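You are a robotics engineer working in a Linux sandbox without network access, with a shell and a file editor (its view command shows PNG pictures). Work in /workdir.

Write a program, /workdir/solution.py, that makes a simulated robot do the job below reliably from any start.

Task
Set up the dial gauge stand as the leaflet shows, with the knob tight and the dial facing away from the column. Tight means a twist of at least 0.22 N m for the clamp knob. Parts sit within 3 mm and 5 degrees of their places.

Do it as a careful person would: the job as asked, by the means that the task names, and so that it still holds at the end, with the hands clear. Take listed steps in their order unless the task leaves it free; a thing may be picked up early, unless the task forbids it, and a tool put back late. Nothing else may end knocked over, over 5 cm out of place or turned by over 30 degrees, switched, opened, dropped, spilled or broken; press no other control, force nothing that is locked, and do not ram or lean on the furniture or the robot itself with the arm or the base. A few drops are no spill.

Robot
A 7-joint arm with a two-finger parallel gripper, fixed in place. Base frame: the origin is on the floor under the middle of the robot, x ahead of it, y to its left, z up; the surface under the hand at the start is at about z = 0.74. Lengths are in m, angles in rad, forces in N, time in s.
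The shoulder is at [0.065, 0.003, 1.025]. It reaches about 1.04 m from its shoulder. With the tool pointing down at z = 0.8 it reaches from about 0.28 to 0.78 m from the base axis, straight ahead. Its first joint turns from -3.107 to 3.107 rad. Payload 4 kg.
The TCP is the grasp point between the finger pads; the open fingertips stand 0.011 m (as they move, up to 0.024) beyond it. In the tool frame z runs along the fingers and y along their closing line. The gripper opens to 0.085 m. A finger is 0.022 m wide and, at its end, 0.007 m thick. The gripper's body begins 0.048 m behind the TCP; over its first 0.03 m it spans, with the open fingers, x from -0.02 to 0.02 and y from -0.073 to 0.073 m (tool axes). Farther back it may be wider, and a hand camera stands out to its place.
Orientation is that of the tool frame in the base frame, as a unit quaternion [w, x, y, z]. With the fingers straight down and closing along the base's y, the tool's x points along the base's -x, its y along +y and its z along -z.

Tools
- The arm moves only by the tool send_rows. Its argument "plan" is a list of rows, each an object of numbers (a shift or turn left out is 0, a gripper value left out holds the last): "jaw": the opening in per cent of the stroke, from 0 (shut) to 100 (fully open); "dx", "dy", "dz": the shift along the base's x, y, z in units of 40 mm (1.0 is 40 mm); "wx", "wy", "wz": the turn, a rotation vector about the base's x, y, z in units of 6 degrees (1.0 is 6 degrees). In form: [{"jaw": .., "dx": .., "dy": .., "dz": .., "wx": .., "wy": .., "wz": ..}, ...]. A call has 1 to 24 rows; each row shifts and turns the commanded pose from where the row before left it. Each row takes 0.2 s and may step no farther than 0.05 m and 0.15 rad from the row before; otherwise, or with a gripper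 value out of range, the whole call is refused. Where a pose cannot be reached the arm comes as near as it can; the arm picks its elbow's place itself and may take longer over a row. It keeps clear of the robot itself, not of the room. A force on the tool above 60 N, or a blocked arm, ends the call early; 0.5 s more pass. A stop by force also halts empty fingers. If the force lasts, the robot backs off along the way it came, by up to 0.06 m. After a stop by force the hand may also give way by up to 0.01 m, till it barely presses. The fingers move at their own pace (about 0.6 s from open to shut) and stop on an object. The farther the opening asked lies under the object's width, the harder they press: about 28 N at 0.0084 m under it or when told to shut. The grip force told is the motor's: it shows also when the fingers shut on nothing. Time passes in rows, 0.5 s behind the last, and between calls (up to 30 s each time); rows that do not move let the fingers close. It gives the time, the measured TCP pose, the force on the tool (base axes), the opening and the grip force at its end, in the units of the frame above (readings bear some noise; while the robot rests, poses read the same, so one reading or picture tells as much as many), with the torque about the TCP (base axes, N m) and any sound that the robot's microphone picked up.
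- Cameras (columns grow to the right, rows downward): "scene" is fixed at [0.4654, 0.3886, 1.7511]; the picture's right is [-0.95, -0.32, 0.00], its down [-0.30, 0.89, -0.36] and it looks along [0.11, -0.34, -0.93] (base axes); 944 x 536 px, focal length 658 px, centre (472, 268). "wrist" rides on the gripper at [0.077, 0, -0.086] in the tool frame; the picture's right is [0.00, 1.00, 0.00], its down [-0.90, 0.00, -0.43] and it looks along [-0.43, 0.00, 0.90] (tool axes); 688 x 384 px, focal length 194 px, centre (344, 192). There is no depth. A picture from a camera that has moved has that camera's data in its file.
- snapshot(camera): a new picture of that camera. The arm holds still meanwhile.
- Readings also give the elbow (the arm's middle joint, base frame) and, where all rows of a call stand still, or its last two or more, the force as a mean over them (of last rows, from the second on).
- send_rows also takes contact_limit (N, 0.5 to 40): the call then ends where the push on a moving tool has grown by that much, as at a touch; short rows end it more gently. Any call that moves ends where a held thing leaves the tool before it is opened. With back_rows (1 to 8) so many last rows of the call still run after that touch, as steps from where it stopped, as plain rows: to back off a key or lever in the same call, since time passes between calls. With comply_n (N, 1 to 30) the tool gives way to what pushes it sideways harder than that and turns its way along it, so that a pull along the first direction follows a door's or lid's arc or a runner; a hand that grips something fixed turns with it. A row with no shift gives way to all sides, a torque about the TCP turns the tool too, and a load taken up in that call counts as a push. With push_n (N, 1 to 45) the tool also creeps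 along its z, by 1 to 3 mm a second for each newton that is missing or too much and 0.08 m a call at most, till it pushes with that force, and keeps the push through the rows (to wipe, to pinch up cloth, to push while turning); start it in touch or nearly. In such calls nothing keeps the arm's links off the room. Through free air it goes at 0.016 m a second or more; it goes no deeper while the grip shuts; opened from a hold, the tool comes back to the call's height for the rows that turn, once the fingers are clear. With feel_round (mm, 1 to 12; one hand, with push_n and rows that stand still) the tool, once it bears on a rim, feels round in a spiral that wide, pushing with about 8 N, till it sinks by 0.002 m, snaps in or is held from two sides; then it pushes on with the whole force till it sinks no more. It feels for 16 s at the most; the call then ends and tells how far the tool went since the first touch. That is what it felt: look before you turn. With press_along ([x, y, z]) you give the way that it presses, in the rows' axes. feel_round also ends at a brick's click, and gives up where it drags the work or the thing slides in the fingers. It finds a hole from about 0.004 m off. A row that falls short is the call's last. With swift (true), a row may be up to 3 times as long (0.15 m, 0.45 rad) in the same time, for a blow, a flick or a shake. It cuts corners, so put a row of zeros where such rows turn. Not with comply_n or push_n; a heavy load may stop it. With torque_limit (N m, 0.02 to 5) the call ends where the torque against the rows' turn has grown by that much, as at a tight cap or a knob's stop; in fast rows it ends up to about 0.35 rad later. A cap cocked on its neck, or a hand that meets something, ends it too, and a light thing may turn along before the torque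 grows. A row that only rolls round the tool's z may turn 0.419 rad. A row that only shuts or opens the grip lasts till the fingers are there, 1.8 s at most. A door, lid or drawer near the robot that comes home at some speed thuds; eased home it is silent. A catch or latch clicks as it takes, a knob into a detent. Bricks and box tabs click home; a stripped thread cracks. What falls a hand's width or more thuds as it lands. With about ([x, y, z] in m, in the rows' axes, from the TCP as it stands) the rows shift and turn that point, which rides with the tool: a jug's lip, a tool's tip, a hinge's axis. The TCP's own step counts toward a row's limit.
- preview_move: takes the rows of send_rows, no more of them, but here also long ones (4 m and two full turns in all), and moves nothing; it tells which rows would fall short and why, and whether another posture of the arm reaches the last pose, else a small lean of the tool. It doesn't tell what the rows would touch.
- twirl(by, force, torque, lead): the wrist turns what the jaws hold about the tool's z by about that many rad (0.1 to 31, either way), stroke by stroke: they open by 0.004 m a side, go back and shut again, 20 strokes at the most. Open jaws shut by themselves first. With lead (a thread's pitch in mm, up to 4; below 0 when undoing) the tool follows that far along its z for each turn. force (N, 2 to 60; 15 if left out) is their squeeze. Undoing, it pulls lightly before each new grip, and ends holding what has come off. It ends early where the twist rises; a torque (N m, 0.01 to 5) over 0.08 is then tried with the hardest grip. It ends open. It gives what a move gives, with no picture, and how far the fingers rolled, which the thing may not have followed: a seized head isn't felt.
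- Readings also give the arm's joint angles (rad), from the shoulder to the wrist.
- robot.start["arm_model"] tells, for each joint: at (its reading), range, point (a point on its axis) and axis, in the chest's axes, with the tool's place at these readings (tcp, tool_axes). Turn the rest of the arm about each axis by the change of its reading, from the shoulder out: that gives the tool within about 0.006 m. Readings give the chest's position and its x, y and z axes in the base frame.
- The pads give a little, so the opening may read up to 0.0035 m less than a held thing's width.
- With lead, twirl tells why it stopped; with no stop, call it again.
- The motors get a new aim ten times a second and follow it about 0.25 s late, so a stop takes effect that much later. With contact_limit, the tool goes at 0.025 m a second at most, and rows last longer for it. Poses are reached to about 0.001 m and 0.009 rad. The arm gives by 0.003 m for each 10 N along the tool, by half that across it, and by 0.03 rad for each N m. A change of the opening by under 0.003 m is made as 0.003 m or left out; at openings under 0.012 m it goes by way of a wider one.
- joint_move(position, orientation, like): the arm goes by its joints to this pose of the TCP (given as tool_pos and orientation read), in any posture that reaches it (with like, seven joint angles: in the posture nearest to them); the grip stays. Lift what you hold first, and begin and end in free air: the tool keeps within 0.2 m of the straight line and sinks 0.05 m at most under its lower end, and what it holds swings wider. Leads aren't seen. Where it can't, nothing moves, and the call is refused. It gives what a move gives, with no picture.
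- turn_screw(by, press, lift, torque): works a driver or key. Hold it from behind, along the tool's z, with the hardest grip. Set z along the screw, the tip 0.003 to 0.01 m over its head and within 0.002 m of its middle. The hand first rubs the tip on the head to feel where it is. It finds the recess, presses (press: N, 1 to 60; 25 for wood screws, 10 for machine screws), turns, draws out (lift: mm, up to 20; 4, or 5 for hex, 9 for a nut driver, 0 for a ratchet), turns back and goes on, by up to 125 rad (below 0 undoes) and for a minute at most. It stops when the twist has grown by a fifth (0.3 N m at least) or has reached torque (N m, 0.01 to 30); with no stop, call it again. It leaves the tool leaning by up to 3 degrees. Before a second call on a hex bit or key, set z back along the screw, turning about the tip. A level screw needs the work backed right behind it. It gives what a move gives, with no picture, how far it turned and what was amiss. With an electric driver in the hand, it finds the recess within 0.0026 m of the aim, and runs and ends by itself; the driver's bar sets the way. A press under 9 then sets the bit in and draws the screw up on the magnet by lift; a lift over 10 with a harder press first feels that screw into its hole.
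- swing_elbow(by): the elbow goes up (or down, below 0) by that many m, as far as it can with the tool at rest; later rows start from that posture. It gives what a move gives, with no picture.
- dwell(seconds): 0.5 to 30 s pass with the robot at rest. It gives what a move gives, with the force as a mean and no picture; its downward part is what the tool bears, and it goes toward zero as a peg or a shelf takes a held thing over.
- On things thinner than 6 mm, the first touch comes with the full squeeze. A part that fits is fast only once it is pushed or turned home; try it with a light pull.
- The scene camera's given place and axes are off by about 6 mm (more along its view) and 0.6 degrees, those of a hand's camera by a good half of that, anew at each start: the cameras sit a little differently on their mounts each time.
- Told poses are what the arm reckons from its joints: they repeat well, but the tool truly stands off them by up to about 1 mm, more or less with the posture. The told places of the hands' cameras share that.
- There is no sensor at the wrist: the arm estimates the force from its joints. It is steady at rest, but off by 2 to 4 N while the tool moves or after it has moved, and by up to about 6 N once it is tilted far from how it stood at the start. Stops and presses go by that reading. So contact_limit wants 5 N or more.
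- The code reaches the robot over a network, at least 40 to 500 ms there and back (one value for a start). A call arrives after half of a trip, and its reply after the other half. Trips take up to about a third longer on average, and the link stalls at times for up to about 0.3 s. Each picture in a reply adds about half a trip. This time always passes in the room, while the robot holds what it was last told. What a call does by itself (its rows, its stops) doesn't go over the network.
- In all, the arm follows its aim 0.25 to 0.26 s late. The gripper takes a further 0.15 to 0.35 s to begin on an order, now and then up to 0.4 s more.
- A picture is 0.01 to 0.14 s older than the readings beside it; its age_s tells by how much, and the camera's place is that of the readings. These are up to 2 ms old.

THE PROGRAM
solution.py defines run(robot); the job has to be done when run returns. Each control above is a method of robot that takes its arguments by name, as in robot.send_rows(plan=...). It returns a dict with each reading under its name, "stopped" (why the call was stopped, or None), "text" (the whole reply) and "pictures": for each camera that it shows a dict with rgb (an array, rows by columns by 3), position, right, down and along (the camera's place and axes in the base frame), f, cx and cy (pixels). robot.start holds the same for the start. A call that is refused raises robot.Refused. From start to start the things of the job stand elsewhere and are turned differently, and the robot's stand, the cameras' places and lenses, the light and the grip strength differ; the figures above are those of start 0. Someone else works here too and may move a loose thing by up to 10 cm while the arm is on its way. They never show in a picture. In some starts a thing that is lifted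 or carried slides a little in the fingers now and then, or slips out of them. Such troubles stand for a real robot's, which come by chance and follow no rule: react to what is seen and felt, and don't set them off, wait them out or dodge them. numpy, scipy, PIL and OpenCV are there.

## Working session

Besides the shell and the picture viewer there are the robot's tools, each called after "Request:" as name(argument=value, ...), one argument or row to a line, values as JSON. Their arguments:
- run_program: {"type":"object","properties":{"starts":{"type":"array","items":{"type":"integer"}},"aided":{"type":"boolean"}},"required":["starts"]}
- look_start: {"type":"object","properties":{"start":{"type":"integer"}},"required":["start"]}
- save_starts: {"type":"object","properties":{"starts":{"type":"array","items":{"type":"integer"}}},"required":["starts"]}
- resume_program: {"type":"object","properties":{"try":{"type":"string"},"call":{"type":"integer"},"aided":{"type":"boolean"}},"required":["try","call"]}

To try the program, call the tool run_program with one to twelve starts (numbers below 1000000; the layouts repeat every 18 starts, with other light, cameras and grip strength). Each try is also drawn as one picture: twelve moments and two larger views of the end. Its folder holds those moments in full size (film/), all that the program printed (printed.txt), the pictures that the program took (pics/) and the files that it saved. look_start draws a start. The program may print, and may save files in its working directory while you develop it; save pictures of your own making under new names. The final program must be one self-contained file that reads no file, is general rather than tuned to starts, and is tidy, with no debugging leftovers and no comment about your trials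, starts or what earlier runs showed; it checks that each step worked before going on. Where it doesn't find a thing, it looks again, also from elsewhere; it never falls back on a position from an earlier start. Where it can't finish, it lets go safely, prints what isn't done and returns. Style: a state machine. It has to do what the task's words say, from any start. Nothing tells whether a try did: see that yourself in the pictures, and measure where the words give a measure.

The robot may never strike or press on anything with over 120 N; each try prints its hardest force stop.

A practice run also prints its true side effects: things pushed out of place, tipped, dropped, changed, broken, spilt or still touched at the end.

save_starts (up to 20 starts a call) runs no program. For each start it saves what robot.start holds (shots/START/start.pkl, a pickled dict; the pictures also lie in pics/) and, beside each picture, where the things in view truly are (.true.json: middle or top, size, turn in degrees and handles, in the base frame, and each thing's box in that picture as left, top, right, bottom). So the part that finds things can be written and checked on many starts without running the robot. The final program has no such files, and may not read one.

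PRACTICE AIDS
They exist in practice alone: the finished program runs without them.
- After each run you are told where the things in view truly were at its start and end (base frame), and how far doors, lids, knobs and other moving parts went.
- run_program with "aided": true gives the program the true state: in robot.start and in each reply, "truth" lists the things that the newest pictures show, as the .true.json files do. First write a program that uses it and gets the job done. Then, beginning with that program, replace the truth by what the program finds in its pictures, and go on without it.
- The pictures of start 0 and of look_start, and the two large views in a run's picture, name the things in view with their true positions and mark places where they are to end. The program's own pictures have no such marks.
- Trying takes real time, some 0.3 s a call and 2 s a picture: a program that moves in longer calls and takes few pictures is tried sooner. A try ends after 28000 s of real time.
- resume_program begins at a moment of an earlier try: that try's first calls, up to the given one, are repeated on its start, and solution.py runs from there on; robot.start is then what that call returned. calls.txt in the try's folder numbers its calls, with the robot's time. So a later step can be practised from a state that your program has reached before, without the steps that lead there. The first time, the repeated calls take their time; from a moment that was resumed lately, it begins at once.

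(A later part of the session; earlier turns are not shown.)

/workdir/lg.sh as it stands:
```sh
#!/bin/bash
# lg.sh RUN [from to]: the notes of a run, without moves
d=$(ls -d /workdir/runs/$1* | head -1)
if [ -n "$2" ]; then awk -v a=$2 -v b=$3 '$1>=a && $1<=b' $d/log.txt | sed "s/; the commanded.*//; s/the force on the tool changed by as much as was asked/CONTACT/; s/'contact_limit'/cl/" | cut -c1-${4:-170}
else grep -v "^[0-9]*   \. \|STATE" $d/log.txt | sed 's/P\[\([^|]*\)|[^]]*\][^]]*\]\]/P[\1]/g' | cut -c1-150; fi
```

```bash
cd /workdir; for r in runs/025_*; do echo $r; grep "DROPPED\|SETBACK it is not\|SETBACK the arm was" $r/log.txt | sed 's/|x[^]]*\][^]]*\]\]/]/' | cut -c1-140; done; ./lg.sh 025_start46 136 140 250;  ./lg.sh 025_start46 219 223 250; ./lg.sh 025_start79 221 225 250
```

```text
runs/025_start38
99 DROPPED bracket 0.896 P[0.7021 0.0124 0.8803] [[[0.692 0.112 0.751] -90 0 [0.74 0.762]]]
99 SETBACK the arm was stopped on its way
165 DROPPED bush 0.2961 P[0.6947 -0.0940 0.8464] [[[0.695 -0.096 0.754] -93 0 [0.74 0.768]]]
165 SETBACK the arm was stopped on its way
runs/025_start40
225 DROPPED gauge 0.1694 P[0.5642 0.2062 0.8341] [[[0.54 0.203 0.75] -90 90 [0.74 0.76]]]
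225 SETBACK the arm was stopped on its way
runs/025_start41
40 DROPPED anvil 0.8741 P[0.6674 0.1199 0.8231] [[[0.669 0.12 0.787] 65 0 [0.78 0.794]]]
40 SETBACK the arm was stopped on its way
100 DROPPED sleeve 0.7629 P[0.6819 0.0969 0.8819] [[[0.712 0.121 0.796] -58 90 [0.778 0.814]]]
100 SETBACK the arm was stopped on its way
294 DROPPED bush 0.3172 P[0.7247 -0.0556 0.8492] [[[0.721 -0.038 0.75] -1 78 [0.732 0.767]]]
294 SETBACK the arm was stopped on its way
363 DROPPED gauge 0.5345 P[0.7761 0.0422 0.9070] [[[0.789 0.042 0.767] -57 111 [0.737 0.797]]]
363 SETBACK the arm was stopped on its way
runs/025_start46
60 DROPPED cylinder 0.8006 P[0.7009 0.0289 0.8720] [[[0.702 0.03 0.79] 25 0 [0.78 0.8]]]
60 SETBACK the arm was stopped on its way
118 SETBACK it is not in the fingers
139 DROPPED bracket 0.4735 P[0.7035 0.1466 0.8494] [[[0.687 0.138 0.751] -63 0 [0.74 0.762]]]
139 SETBACK the arm was stopped on its way
222 DROPPED gauge 0.7532 P[0.6342 -0.1255 0.9402] [[[0.689 -0.148 0.75] -99 90 [0.74 0.76]]]
222 SETBACK the arm was stopped on its way
runs/025_start52
97 DROPPED bracket 0.1846 P[0.6241 0.1360 0.8306] [[[0.609 0.144 0.751] -143 0 [0.74 0.762]]]
97 SETBACK the arm was stopped on its way
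162 DROPPED bush 0.4328 P[0.7288 0.0081 0.8536] [[[0.73 -0.008 0.75] -152 78 [0.733 0.766]]]
162 SETBACK the arm was stopped on its way
270 SETBACK it is not in the fingers
288 SETBACK the arm was stopped on its way
328 DROPPED gauge 0.2621 P[0.7892 -0.1414 0.8365] [[[0.761 -0.152 0.75] -56 90 [0.74 0.76]]]
328 SETBACK the arm was stopped on its way
runs/025_start78
187 DROPPED gauge 0.9655 P[0.6714 0.1449 1.1418] [[[0.578 -0.048 0.761] -107 71 [0.715 0.807]]]
187 SETBACK the arm was stopped on its way
309 SETBACK the arm was stopped on its way
runs/025_start79
40 DROPPED anvil 0.8182 P[0.6547 0.1685 0.8225] [[[0.656 0.169 0.787] 15 0 [0.78 0.794]]]
40 SETBACK the arm was stopped on its way
141 DROPPED bracket 0.3901 P[0.5748 0.2891 0.8408] [[[0.571 0.272 0.751] -17 0 [0.74 0.762]]]
141 SETBACK the arm was stopped on its way
224 DROPPED gauge 0.6413 P[0.7423 0.1502 1.0019] [[[0.78 0.152 0.764] 23 79 [0.725 0.803]]]
224 SETBACK the arm was stopped on its way
runs/025_start80
40 DROPPED anvil 0.7461 P[0.6692 0.0820 0.8221] [[[0.67 0.081 0.787] 4 0 [0.78 0.794]]]
40 SETBACK the arm was stopped on its way
142 DROPPED knob 0.6201 P[0.6693 -0.0114 0.8632] [[[0.669 0.002 0.798] 169 90 [0.775 0.821]]]
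142 SETBACK the arm was stopped on its way
243 DROPPED gauge 0.3736 P[0.8061 0.0170 0.8791] [[[0.797 0.002 0.75] -16 90 [0.74 0.76]]]
243 SETBACK the arm was stopped on its way
runs/025_start81
142 DROPPED knob 0.3102 P[0.5629 0.0095 0.8541] [[[0.564 0.009 0.751] -146 0 [0.74 0.762]]]
142 SETBACK the arm was stopped on its way
186 SETBACK the arm was stopped on its way
229 SETBACK the arm was stopped on its way
290 DROPPED gauge 0.3732 P[0.6622 -0.0485 0.8562] [[[0.709 -0.176 0.761] -111 71 [0.715 0.807]]]
290 SETBACK the arm was stopped on its way
runs/025_start83
40 DROPPED anvil 0.5839 P[0.5976 0.0051 0.8207] [[[0.546 0.005 0.747] 121 180 [0.74 0.754]]]
40 SETBACK the arm was stopped on its way
141 SETBACK the arm was stopped on its way
158 SETBACK the arm was stopped on its way
136   . send_rows 3x[ 0.  0. 50.]  [0.653 0.2787 0.8407] F [-0.9 -0.1 -3.2] w 0.0361 22.6 t 278.8 
137   . joint_move   [0.6953 0.1435 0.8767] F [-1.9 1.6 -2.7] w 0.0361 22.5 t 280.1 
138   . send_rows 1x[0 0 0]  [0.6959 0.1445 0.8766] F [-0.7 1.3 -0.7] w 0.044 0.1 t 281.3 
139   . dwell  {'seconds': 1} [0.6958 0.1444 0.8764] F [-0.6 1.4 -0.7] w 0.044 0 t 282.9 
139 DROPPED bracket 0.4735 P[0.7035 0.1466 0.8494|x [0.9  0.45 0.  ] z [-0.  0.  1.]] [[[0.687 0.138 0.751] -63 0 [0.74 0.762]]]
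139 SETBACK the arm was stopped on its way
139 STATE RECOVER gauge bracket
140   . send_rows 1x[0 0 0]  [0.6958 0.1444 0.8764] F [-0.6 1.4 -0.6] w 0.048 0.1 t 283.9 
219   . send_rows 3x[ 0.  0. 50.]  [0.5323 -0.2191 0.8416] F [0.2 -1.7 -3.1] w 0.0561 22.6 t 586.6 
220   . joint_move   [0.6119 -0.1184 0.9575] F [0.7 -1.5 -2.5] w 0.0561 23.2 t 591.6 
221   . send_rows 1x[0 0 0]  [0.6119 -0.1184 0.9575] F [-0.1 -1.8 -2.2] w 0.0631 0 t 593.3 
222   . dwell  {'seconds': 1} [0.612 -0.1183 0.9575] F [-0.2 -1.7 -2.2] w 0.0631 0.1 t 594.9 
222 DROPPED gauge 0.7532 P[0.6342 -0.1255 0.9402|x [-0.11  0.43 -0.9 ] z [-0.85  0.42  0.31]] [[[0.689 -0.148 0.75] -99 90 [0.74 0.76]]]
222 SETBACK the arm was stopped on its way
222 STATE RECOVER dial gauge
223   . send_rows 1x[0 0 0]  [0.612 -0.1183 0.9575] F [-0.2 -1.7 -2.3] w 0.0671 0.1 t 595.9 
221   . send_rows 4x[  0.   0. 100.]  [0.6282 -0.0649 0.8872] F [-1.2 0.6 -2.9] w 0.0559 31 t 659.3 
222   . joint_move   [0.7222 0.1478 1.014] F [-0.9 2.8 -4] w 0.0559 30.8 t 664.2 
223   . send_rows 1x[0 0 0]  [0.7221 0.1487 1.015] F [-1.5 2.5 -1.5] w 0.0639 0 t 665.6 
224   . dwell  {'seconds': 1} [0.722 0.1487 1.015] F [-1.5 2.4 -1.4] w 0.0639 0.1 t 667.3 
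224 DROPPED gauge 0.6413 P[0.7423 0.1502 1.0019|x [-0.52  0.16 -0.84] z [-0.85 -0.12  0.51]] [[[0.78 0.152 0.764] 23 79 [0.725 0.803]]]
224 SETBACK the arm was stopped on its way
224 STATE RECOVER dial gauge
225   . send_rows 1x[0 0 0]  [0.7221 0.1484 1.015] F [-0.8 2.9 -0.5] w 0.068 0.1 t 668.7 
```

```bash
cd /workdir; for r in runs/02[0-5]_*; do [ -f $r/log.txt ] && awk -v r=$r '/STATE/{st=$3" "$4" "$5} /  \. /{last=$0} /DROPPED/{d=$1} /SETBACK (it is not in|the arm was stopped)/{ if ($1!=d) {sub(/\{.*\}/,"",last); print substr(r,6), st, substr(last,1,130)} }' $r/log.txt; done | sed 's/F \[[^]]*\]//; s/stopped.*: //' | cut -c1-150
```

```text
020_start28 SEARCH gauge bracket 141   . joint_move   [0.6391 0.2855 0.9701]  w 0.0847 0.2 t 272.1 
020_start28 SEARCH gauge bracket 183   . joint_move   [0.6391 0.2856 0.9704]  w 0.0847 0.1 t 367.8 
020_start28 APPROACH setting cylinder 214   . send_rows 2x[  0.   0. -35.]  [0.6596 -0.0109 0.8663]  w 0.0371 0.2 t 453.6 the force on
020_start28 APPROACH setting cylinder 222   . send_rows 1x[  0.   0. -20.]  [0.6639 -0.0179 0.868]  w 0.038 0.3 t 480.8 the force on the
020_start29 GRASP gauge bracket 96   . send_rows 4x[ 0.  0. 25.]  [0.8236 0.2657 0.7957]  w 0.0363 0.1 t 187 
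020_start32 CARRY grooved anvil 57   . send_rows 3x[ 0.  0. 50.]  [0.566 0.3281 0.8396]  w 0.0232 2.8 t 144.4 the held thing left t
020_start32 CARRY setting cylinder 95   . joint_move   [0.688 0.4776 0.8459]  w 0 25.9 t 224 the held thing left the tool; the commanded pose is now 
021_start44 CARRY height sleeve 102   . send_rows 3x[ 0.  0. 50.]  [0.5453 0.1261 0.8629]  w 0 31.4 t 220.8 the held thing left t
021_start44 CARRY height sleeve 120   . joint_move   [0.643 0.0893 0.898]  w 0 30.8 t 264 the held thing left the tool; the commanded pose is now
021_start44 CARRY flanged bush 249   . joint_move   [0.6261 -0.1559 0.8731]  w 0 29.2 t 752.8 the held thing left the tool; the commanded pose 
021_start46 CARRY setting cylinder 198   . send_rows 3x[ 0.  0. 70.]  [0.64 -0.0007 0.9188]  w 0 18.1 t 435.1 the held thing left 
022_start42 GRASP gauge bracket 96   . send_rows 4x[ 0.  0. 25.]  [0.7087 0.482 0.7955]  w 0.0104 2.7 t 188.7 the held thing l
022_start46 GRASP setting cylinder 55   . send_rows 4x[ 0.  0. 25.]  [0.8023 0.2242 0.7949]  w 0 18.8 t 120.3 the held thing left 
022_start49 GRASP gauge bracket 116   . send_rows 4x[ 0.  0. 25.]  [0.7008 0.2647 0.7915]  w 0.0235 1.8 t 277.5 the held thing 
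022_start50 CARRY grooved anvil 57   . send_rows 3x[ 0.  0. 50.]  [0.5186 0.3893 0.8389]  w 0.0118 3 t 136.1 the held thing left
022_start50 CARRY gauge bracket 180   . joint_move   [0.5168 0.3083 0.8561]  w 0.0104 2.5 t 423 the held thing left the tool; the commanded pose i
023_start57 GRASP dial gauge 182   . send_rows 4x[ 0.  0. 25.]  [0.5301 -0.1026 0.7865]  w 0.0389 2.4 t 535.9 the held thing
023_start61 CARRY height sleeve 76   . joint_move   [0.7197 0.2292 0.8997]  w 0 24.9 t 163.9 the held thing left the tool; the commanded pose is now
023_start61 CARRY gauge bracket 117   . joint_move   [0.6734 0.4835 0.8568]  w 0 16.4 t 268.9 the held thing left the tool; the commanded pose is 
023_start61 CARRY gauge bracket 135   . joint_move   [0.477 0.3095 0.8925]  w 0 25.3 t 315.2 the held thing left the tool; the commanded pose is no
023_start64 CARRY setting cylinder 57   . joint_move   [0.7636 0.1123 0.8825]  w 0 21.1 t 126.6 the held thing left the tool; the commanded pose is 
024_start67 CARRY height sleeve 75   . send_rows 3x[ 0.  0. 50.]  [0.4786 -0.0437 0.8631]  w 0 21.7 t 156 the held thing left th
024_start67 CARRY flanged bush 178   . joint_move   [0.6493 -0.0083 0.9383]  w 0 19.5 t 576.6 the held thing left the tool; the commanded pose is 
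024_start67 CARRY flanged bush 197   . send_rows 3x[ 0.  0. 70.]  [0.6474 0.0312 0.9019]  w 0 18.9 t 638 the held thing left th
024_start67 CARRY flanged bush 259   . joint_move   [0.5788 0.1308 0.8646]  w 0 21.1 t 819.6 the held thing left the tool; the commanded pose is
024_start73 GRASP gauge bracket 96   . send_rows 4x[ 0.  0. 25.]  [0.6887 0.2797 0.7931]  w 0 33.5 t 185.9 the held thing left t
024_start73 GRASP gauge bracket 113   . send_rows 4x[ 0.  0. 25.]  [0.6898 0.2802 0.7926]  w 0.0256 0 t 222.9 the held thing lef
024_start73 CARRY flanged bush 174   . send_rows 1x[ 0.  0. 20.]  [0.7364 -0.1569 0.875]  w 0 33.7 t 494.8 the held thing left 
024_start73 GRASP flanged bush 192   . send_rows 1x[0 0 0]  [0.7467 -0.1665 0.8409]  w 0 34.4 t 545.5 
024_start77 CARRY setting cylinder 57   . joint_move   [0.6959 0.1896 0.8535]  w 0 22.1 t 126.4 the held thing left the tool; the commanded pose is no
024_start77 CARRY height sleeve 94   . joint_move   [0.578 0.1021 0.8848]  w 0.0036 3.1 t 192.5 the held thing left the tool; the commanded pose i
024_start77 CARRY gauge bracket 136   . joint_move   [0.6679 0.2399 0.8741]  w 0 25 t 289.3 the held thing left the tool; the commanded pose is no
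025_start46 GRASP gauge bracket 118   . send_rows 4x[ 0.  0. 25.]  [0.6525 0.2802 0.7923]  w 0 12.1 t 240 the held thing left 
025_start52 GRASP flanged bush 270   . send_rows 1x[0 0 0]  [0.5647 -0.0218 0.7706]  w 0 31 t 853.1 
025_start52 CARRY flanged bush 288   . send_rows 6x[  0.   0. 140.]  [0.5372 -0.0481 0.9025]  w 0 29.6 t 896.6 the held thing
025_start78 CARRY dial gauge 309   . send_rows 3x[ 0.  0. 70.]  [0.5581 -0.0382 0.858]  w 0 1.2 t 1170 the held thing left th
025_start81 CARRY flanged bush 186   . joint_move   [0.6659 0.0257 0.949]  w 0 27 t 595.9 the held thing left the tool; the commanded pose is no
025_start81 CARRY flanged bush 229   . send_rows 8x[-110.9  -45.8  140. ]  [0.4293 0.1777 0.9348]  w 0 28.1 t 717.5 the held thi
025_start83 CARRY gauge bracket 141   . send_rows 24x[-238.9  -23.6  -53.4]  [0.7001 0.259 0.8831]  w 0.0253 1.9 t 339.2 the he
025_start83 CARRY gauge bracket 158   . send_rows 3x[ 0.  0. 50.]  [0.7196 0.2759 0.8432]  w 0 19.9 t 376.7 the held thing left 
```

```bash
cd /workdir && ls && cat build.py && wc -l src/*.py
```

```text
build.py
col1.py
crop.py
dv.py
ed.py
exp.py
geo1.py
geo2.py
geo3.py
geo4.py
geo5.py
lg.sh
lib0.py
mont.py
ov.py
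pics
rp.py
runs
shots
solution.py
src
src_v1
src_v2
src_v3
src_v4
src_v5
start0
t_aim.py
t_ask.py
t_cyl.py
t_cyl2.py
t_cyl3.py
t_det.py
t_dial.py
t_fin.py
t_find.py
t_fing.py
t_gran.py
t_hand.py
t_hand2.py
t_ins.py
t_j.py
t_j2.py
t_j3.py
t_kin.py
t_knob.py
t_plan.py
t_rec.py
t_slide.py
t_slip.py
t_stem.py
t_sv.py
t_sw.py
t_yaw.py
tr.py
tt.py
v
vis0.py
vis1.py
x1.npy
import sys,glob,re
mode=sys.argv[1]
src=''.join(open(f).read() for f in sorted(glob.glob('/workdir/src/[a-y]_*.py')))
if mode=='final':
    src=''.join(l for l in src.splitlines(True) if not re.match(r'\s*(note|draw)\(',l))
else:
    dev=open('/workdir/src/z_dev.py').read()
    if len(sys.argv)>3: dev=dev.replace('REPLAY = None','REPLAY = (%r, %d)'%('/workdir/runs/'+sys.argv[2],int(sys.argv[3])))
    import os
    dev=dev.replace('DROP = {}','DROP = dict(%s)'%os.environ.get('DROP',''))
    src+=dev
    if mode=='exp': src+=open('/workdir/exp.py').read()
    if mode=='replay':
        import os,shutil; shutil.rmtree('/tmp/rp',ignore_errors=True); os.makedirs('/tmp/rp')
        exec(compile(src.replace('OUT = "."','OUT = "/tmp/rp"'),'solution','exec'),globals()); run(None); sys.exit()
open('/workdir/solution.py','w').write(src); compile(src,'s','exec')
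  195 src/a_geometry.py
  137 src/b_things.py
  453 src/c_vision.py
  108 src/d_arm.py
  235 src/e_plan.py
  540 src/f_job.py
   96 src/z_dev.py
 1764 total
```

```bash
cd /workdir && cat src/a_geometry.py src/b_things.py
```

```text
"""Set up the dial gauge stand as its leaflet shows.

The hand camera finds every part by colour and shape and then fits a model of the part to the
edges in the picture. A state machine takes the parts in the leaflet's order: find, plan, pick,
carry, align, seat, check. Lengths are in m, angles in rad, forces in N.
"""
import functools
import itertools
from collections import Counter, namedtuple
from enum import Enum

import cv2
import numpy as np
from scipy.spatial.transform import Rotation

# ---------------------------------------------------------------------------- geometry

X, Y, Z = np.eye(3)
FLAT = X + Y
TOOL_DOWN = np.diag([1.0, -1.0, -1.0])


def turn(vector):
    return cv2.Rodrigues(np.asarray(vector, float))[0]


def turn_vector(matrix):
    return Rotation.from_matrix(matrix).as_rotvec()


def wrap(angle):
    return (angle + np.pi) % (2 * np.pi) - np.pi


def norm(vectors):
    return np.linalg.norm(vectors, axis=-1)


def ramp(values, low, high):
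    return np.clip((values - low) / (high - low), 0, 1)


def span(reach, step):
    """Values from -reach to reach."""
    return np.arange(-round(reach / step), round(reach / step) + 1) * step


def grid(*axes):
    return np.stack(np.meshgrid(*axes, indexing="ij"), -1).reshape(-1, len(axes))


class Pose:
    """A place p and an orientation R."""

    def __init__(self, p=(0, 0, 0), R=np.eye(3)):
        self.p, self.R = np.array(p, float), np.array(R, float)

    def __mul__(self, other):
        return Pose(self.p + self.R @ other.p, self.R @ other.R)

    def __call__(self, points):
        return np.asarray(points) @ self.R.T + self.p

    def local(self, points):
        return (np.asarray(points) - self.p) @ self.R

    def inverse(self):
        return Pose(-self.p @ self.R, self.R.T)

    def shifted(self, by):
        return Pose(self.p + by, self.R)

    def turned(self, vector, about):
        spin = turn(vector)
        return Pose(about + spin @ (self.p - about), spin @ self.R)

    def nudged(self, step, frame):
        """Shifted by step[:3] and turned by step[3:], in the axes and about the origin of frame."""
        return self.turned(frame.R @ step[3:], frame.p).shifted(frame.R @ step[:3])


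def tilt(pose, upright=1):
    return np.arccos(np.clip(upright * pose.R[2, 2], -1, 1))


def hand_axes(yaw, lean=0.0):
    """The tool pointing down with its camera toward yaw, then leant so that it points that way."""
    return turn(yaw * Z) @ turn(-lean * Y) @ TOOL_DOWN


def circle(centre, radius, step):
    """Points on a level circle and their tangents."""
    angles = np.linspace(0, 2 * np.pi, max(12, int(2 * np.pi * radius / step)), endpoint=False)
    out = np.c_[np.cos(angles), np.sin(angles), 0 * angles]
    return centre + radius * out, np.cross(Z, out)


def segment(a, b, step):
    """Points on a straight line and their tangents."""
    count = max(2, int(norm(b - a) / step))
    share = (np.arange(count)[:, None] + 0.5) / count
    return a + share * (b - a), np.tile((b - a) / norm(b - a), (count, 1))


class Solid:
    """A box, or a cylinder about its z, with a tone that names its colour."""

    def __init__(self, pose, half, is_round, tone=None):
        self.pose, self.half, self.is_round, self.tone = pose, np.array(half), is_round, tone
        self.top = pose.p[2] + half[2]          # where it stands upright

    def placed(self, pose):
        return Solid(pose * self.pose, self.half, self.is_round, self.tone)

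    def distance(self, points):
        local = np.abs(self.pose.local(points))
        if self.is_round:
            over = np.stack([norm(local[..., :2]), local[..., 2]], -1) - self.half[1:]
        else:
            over = local - self.half
        return norm(np.maximum(over, 0)) + np.minimum(over.max(-1), 0)

    def met(self, eye, points, grown=-3e-4):
        """At what share of the way from eye to each point the solid is met, infinite where it is missed."""
        start, half = self.pose.local(eye), self.half + grown
        way = self.pose.local(points) - start + 1e-12
        a, b = (-half - start) / way, (half - start) / way
        enter, leave = np.minimum(a, b).max(-1), np.maximum(a, b).min(-1)
        if self.is_round:
            square = (way[..., :2] ** 2).sum(-1)
            middle = -way[..., :2] @ start[:2] / square
            reach = np.sqrt(np.maximum(middle ** 2 - (start[:2] @ start[:2] - half[0] ** 2) / square, 0))
            enter, leave = np.maximum(enter, middle - reach), np.minimum(leave, middle + reach)
        return np.where((enter < leave) & (leave > 0), enter, np.inf)

    def hides(self, eye, points, grown=-3e-4):
        return self.met(eye, points, grown) < 1

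    def edges(self, eye, step):
        """The solid's edges and, for a cylinder, the two flanks that eye sees as its outline."""
        radius, height = self.half[0], self.half[2] * Z
        if self.is_round:
            start = self.pose.local(eye)
            spread = np.arccos(min(1, radius / (norm(start[:2]) + 1e-9)))
            flanks = [turn((np.arctan2(start[1], start[0]) + side * spread) * Z) @ X * radius
                      for side in (-1, 1)]
            curves = [circle(-height, radius, step), circle(height, radius, step)]
            curves += [segment(flank - height, flank + height, step) for flank in flanks]
        else:
            curves = [segment(np.roll([-1, u, v], k) * self.half, np.roll([1, u, v], k) * self.half, step)
                      for k in range(3) for u in (-1, 1) for v in (-1, 1)]
        return [(self.pose(points), tangents @ self.pose.R.T) for points, tangents in curves]

    def skin(self, step):
        """Points all over the surface."""
        axes = [np.linspace(-h, h, int(2 * h / step) + 2) for h in self.half]
        if self.is_round:
            rims = [circle(z * Z, self.half[0], step)[0] for z in axes[2]]
            return self.pose(np.vstack(rims + [np.outer(axes[2][[0, -1]], Z)]))
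        points = grid(*axes)
        return self.pose(points[(np.abs(points) > self.half - 1e-9).any(1)])


def block(xs, ys, zs, tone=None):
    ends = np.sort([xs, ys, zs], axis=1) / 1000
    return Solid(Pose(ends.mean(1)), (ends[:, 1] - ends[:, 0]) / 2, False, tone)


def post(radius, zs, tone=None, x=0):
    return Solid(Pose(np.array([x, 0, np.mean(zs)]) / 1000),
                 np.array([radius, radius, (zs[1] - zs[0]) / 2]) / 1000, True, tone)


def rod(radius, xs, z, tone=None):
    return Solid(Pose(np.array([np.mean(xs), 0, z]) / 1000, turn(np.pi / 2 * Y)),
                 np.array([radius, radius, (xs[1] - xs[0]) / 2]) / 1000, True, tone)


def link(half_width, a, b):
    """A finger's link between the joints a and b, which are given as (y, z)."""
    a, b = np.r_[0, a] / 1000, np.r_[0, b] / 1000
    return Solid(Pose((a + b) / 2, turn(np.arctan2((b - a)[2], (b - a)[1]) * X)),
                 [half_width / 1000, norm(b - a) / 2 + 0.006, 0.0065], False)


def clearance(points, solids):
    """For each set of points (the last axis but one), the least distance to the solids."""
    least = np.full(points.shape[:-2], 1.0)
    low, high = points.reshape(-1, 3).min(0), points.reshape(-1, 3).max(0)
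    for solid in solids:
        if norm(solid.pose.p - np.clip(solid.pose.p, low, high)) < norm(solid.half) + 0.04:
            least = np.minimum(least, solid.distance(points).min(-1))
    return least


# ---------------------------------------------------------------------------- the things

class Thing:
    """A model: solids, and circles (x, z, radius, tone) on their faces, both given in mm.

    The origin lies under the thing as it rests the right way up. period is the turn about the
    vertical after which it looks the same, 0 for a round thing.
    """

    def __init__(self, name, solids, circles=(), period=0.0):
        self.name, self.solids, self.period = name, solids, period
        self.circles = [(np.array([x, 0, z]) / 1000, r / 1000, tone) for x, z, r, tone in circles]
        self.skin = np.vstack([solid.skin(0.008) for solid in solids])
        self.middle = solids[0].pose.p
        self.restings = [Pose()]

    def placed(self, pose):
        return [solid.placed(pose) for solid in self.solids]

    def add(self, other, pose):
        self.solids += other.placed(pose)
        self.skin = np.vstack([self.skin, pose(other.skin)])
        if pose.R[2, 2] > 0.9:
            self.circles += [(pose(centre), radius, tone) for centre, radius, tone in other.circles]

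    def shows_yaw(self, pose):
        return bool(self.period) or abs(pose.R[2, 2]) < 0.9

    def edges(self, eye, step):
        """The points on edges that the thing itself does not hide from eye, and their tangents."""
        curves = [curve for solid in self.solids for curve in solid.edges(eye, step)]
        curves += [circle(centre, radius, step) for centre, radius, _ in self.circles]
        points, tangents = (np.vstack(each) for each in zip(*curves))
        seen = ~np.any([solid.hides(eye, points) for solid in self.solids], 0)
        return points[seen], tangents[seen]


class Part(Thing):
    """A thing to be fitted. Figures are in mm and degrees.

    seat is its place (x, z) on its host, and entry how far above that it first engages. The fingers
    take it at one of the holds (x, z, width), with their tips one of the depths beyond that.
    tumbles are the turns into the other ways it can lie, and a reversible part fits either way up.
    """

    def __init__(self, name, solids, circles=(), period=0.0, *, host, seat, entry, holds, depths, tumbles,
                 reversible=False, axes=np.eye(3)):
        super().__init__(name, solids, circles, period)
        self.host, self.seat = host, Pose(np.array([seat[0], 0, seat[1]]) / 1000, axes)
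        self.entry, self.depths = entry / 1000, np.array(depths) / 1000
        self.holds = [np.array([x, 0, z]) / 1000 for x, z, _ in holds]
        self.widths = [width / 1000 for _, _, width in holds]
        self.aliases = [Pose()] + [Pose().turned(np.pi * X, self.middle)] * reversible
        self.restings += [self.tumbled(tumble) for tumble in tumbles]

    def tumbled(self, degrees):
        pose = Pose().turned(np.radians(degrees), self.middle)
        return pose.shifted(-pose(self.skin)[:, 2].min() * Z)

    def lies_alike(self, pose, other):
        return norm(pose(self.middle) - other(self.middle)) < 0.004 and abs(pose.R[:, 2] @ other.R[:, 2]) > 0.99

    def lies_flat(self, pose):
        """Whether the pose is one of the ways in which it rests on a level top, or as on its seat."""
        ups = [(resting * alias).R[2] for resting in self.restings + [self.seat] for alias in self.aliases]
        return min(norm(pose.R[2] - up) if self.period else abs(tilt(pose) - np.arccos(up[2])) for up in ups) < 0.04


FULL = 2 * np.pi
STUB_X, COLUMN_X, PIN_X = -32, 28, 54

BASE = Thing("granite base", [
    block((-69.7, 69.7), (-75, 75), (3, 39.6), "granite"), post(5, (39.6, 47.2), "steel", STUB_X),
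    post(10, (39.6, 112.2), "steel", COLUMN_X), post(4, (112.2, 120.3), "steel", COLUMN_X),
    post(4, (39.6, 107.2), "steel", PIN_X)], period=FULL)
REST = Thing("gauge rest", [block((-50, 50), (-22, 22), (0, 54), "white")], period=np.pi)
LEAFLET = Thing("leaflet", [Solid(Pose([0.0491, 0, 0.1322], turn(0.349 * Y)), [0.001, 0.21, 0.141],
                                  False, "paper")], period=FULL)
ANVIL = Part("grooved anvil", [post(22, (0, 13.1), "steel")], [(0, 0, 5.3, "hole")],
             host=BASE, seat=(STUB_X, 40), entry=8, holds=[(0, 7, 44)], depths=(4.5, 3, 1.5, 0, -1.5),
             tumbles=[90 * Y, 180 * Y])
CYLINDER = Part("setting cylinder", [post(12.5, (0, 19.6), "steel")],
                host=BASE, seat=(STUB_X, 54), entry=0, holds=[(0, 10, 25), (0, 13, 25)], depths=(6.5, 4, 2, 0),
                tumbles=[90 * Y], reversible=True)
SLEEVE = Part("height sleeve", [post(16, (0, 51.8), "steel")], [(0, z, 10.4, "hole") for z in (0, 51.8)],
              host=BASE, seat=(COLUMN_X, 40), entry=73, holds=[(0, 36, 32), (0, 26, 32)], depths=(12, 8, 4),
              tumbles=[90 * Y], reversible=True)
BRACKET = Part("gauge bracket", [block((-76, 38), (-18, 18), (0, 21.6), "blue")],
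               [(x, z, r, "hole") for x, r in ((0, 10.3), (26, 4.2), (-60, 7.1)) for z in (0, 21.6)], FULL,
               host=BASE, seat=(COLUMN_X, 92), entry=21, holds=[(x, 11, 36) for x in (-8, -20, 8, -35, -50)],
               depths=(7.5, 5, 2.5), tumbles=[90 * X], reversible=True)
KNOB = Part("clamp knob", [post(17.3, (9, 21.8), "black"), post(11.5, (0, 9), "black")], [(0, 0, 3.6, "hole")],
            host=BASE, seat=(COLUMN_X, 114), entry=7, holds=[(0, 15.5, 36)], depths=(9, 6, 3, 0, -1.5, -3),
            tumbles=[57 * Y, 90 * Y, 180 * Y])
BUSH = Part("flanged bush", [post(11, (20, 27.8), "brass"), post(7, (0, 20), "brass")], [(0, 27.8, 4.5, "hole")],
            host=BRACKET, seat=(-60, 2), entry=20, holds=[(0, 24, 22), (0, 7, 14)], depths=(2, 0.5, -1),
            tumbles=[78.7 * Y, 180 * Y])
GAUGE = Part("dial gauge", [
    post(26.7, (0, 15), "steel"), post(27.6, (15, 19.7), "black"), rod(4, (20, 55.5), 9.5, "rod"),
    rod(1.5, (55.5, 80), 9.5, "rod"), rod(4, (-37, -20), 9.5, "rod"), rod(6, (20, 32), 9.5, "rod")],
    [(0, 19.7, 25.4, "white")], FULL,
    host=BRACKET, seat=(-50.5, 62), entry=48, holds=[(0, 10, 55.4)], depths=(7, 5, 3, 1),
    tumbles=[180 * X], axes=np.array([-Z, -Y, -X]).T)
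STEM = Thing("the gauge's stem and cap", GAUGE.solids[2:])
PARTS = [ANVIL, CYLINDER, SLEEVE, BRACKET, KNOB, BUSH, GAUGE]


def fingertip(opening):
    """How far the fingertips stand beyond the TCP: they swing forward as they shut."""
    return 0.011 + np.sqrt(0.05715 ** 2 - (opening / 2 - 0.005) ** 2) - 0.0431


def gripper(opening):
    """The fingers, their links and the palm as solids in the tool frame."""
    gap, tip = 500 * opening, 1000 * fingertip(opening)
    solids = [block((-19, 19), (-24, 24), (-80, -49))]
    for side in (-1, 1):
        inner, outer = np.array([side * (gap + 7.5), tip - 44.5]), np.array([side * (gap + 25.5), tip - 51])
        crank = np.array([side * 62, -87 + 1.7 * (tip - 11)])
        solids += [block((-11.2, 11.2), (side * gap, side * (gap + 7.5)), (tip - 38, tip)),
                   block((-8, 8), (side * (gap + 7), side * (gap + 13)), (tip - 38, tip - 12)),
                   link(19.5, inner, [side * 13, -77.5]), link(8, inner, outer), link(14, outer, crank)]
    return solids


CAMERA_ON_TOOL = np.array([0.077, 0, -0.086])
HAND_BODY = [post(43, (-200, -80)), post(50, (-360, -200)), block((62, 105), (-17, 17), (-123, -77)),
             block((0, 99), (-48, 48), (-166, -127)), block((-61, -30), (-26, 26), (-136, -80))]
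HAND_BODY_SKIN = np.vstack([solid.skin(0.02) for solid in HAND_BODY])


@functools.cache
def hand_skin(opening):
    """Points all over the hand, in the tool frame."""
    return np.vstack([solid.skin(0.012) for solid in gripper(opening)] + [HAND_BODY_SKIN])
```

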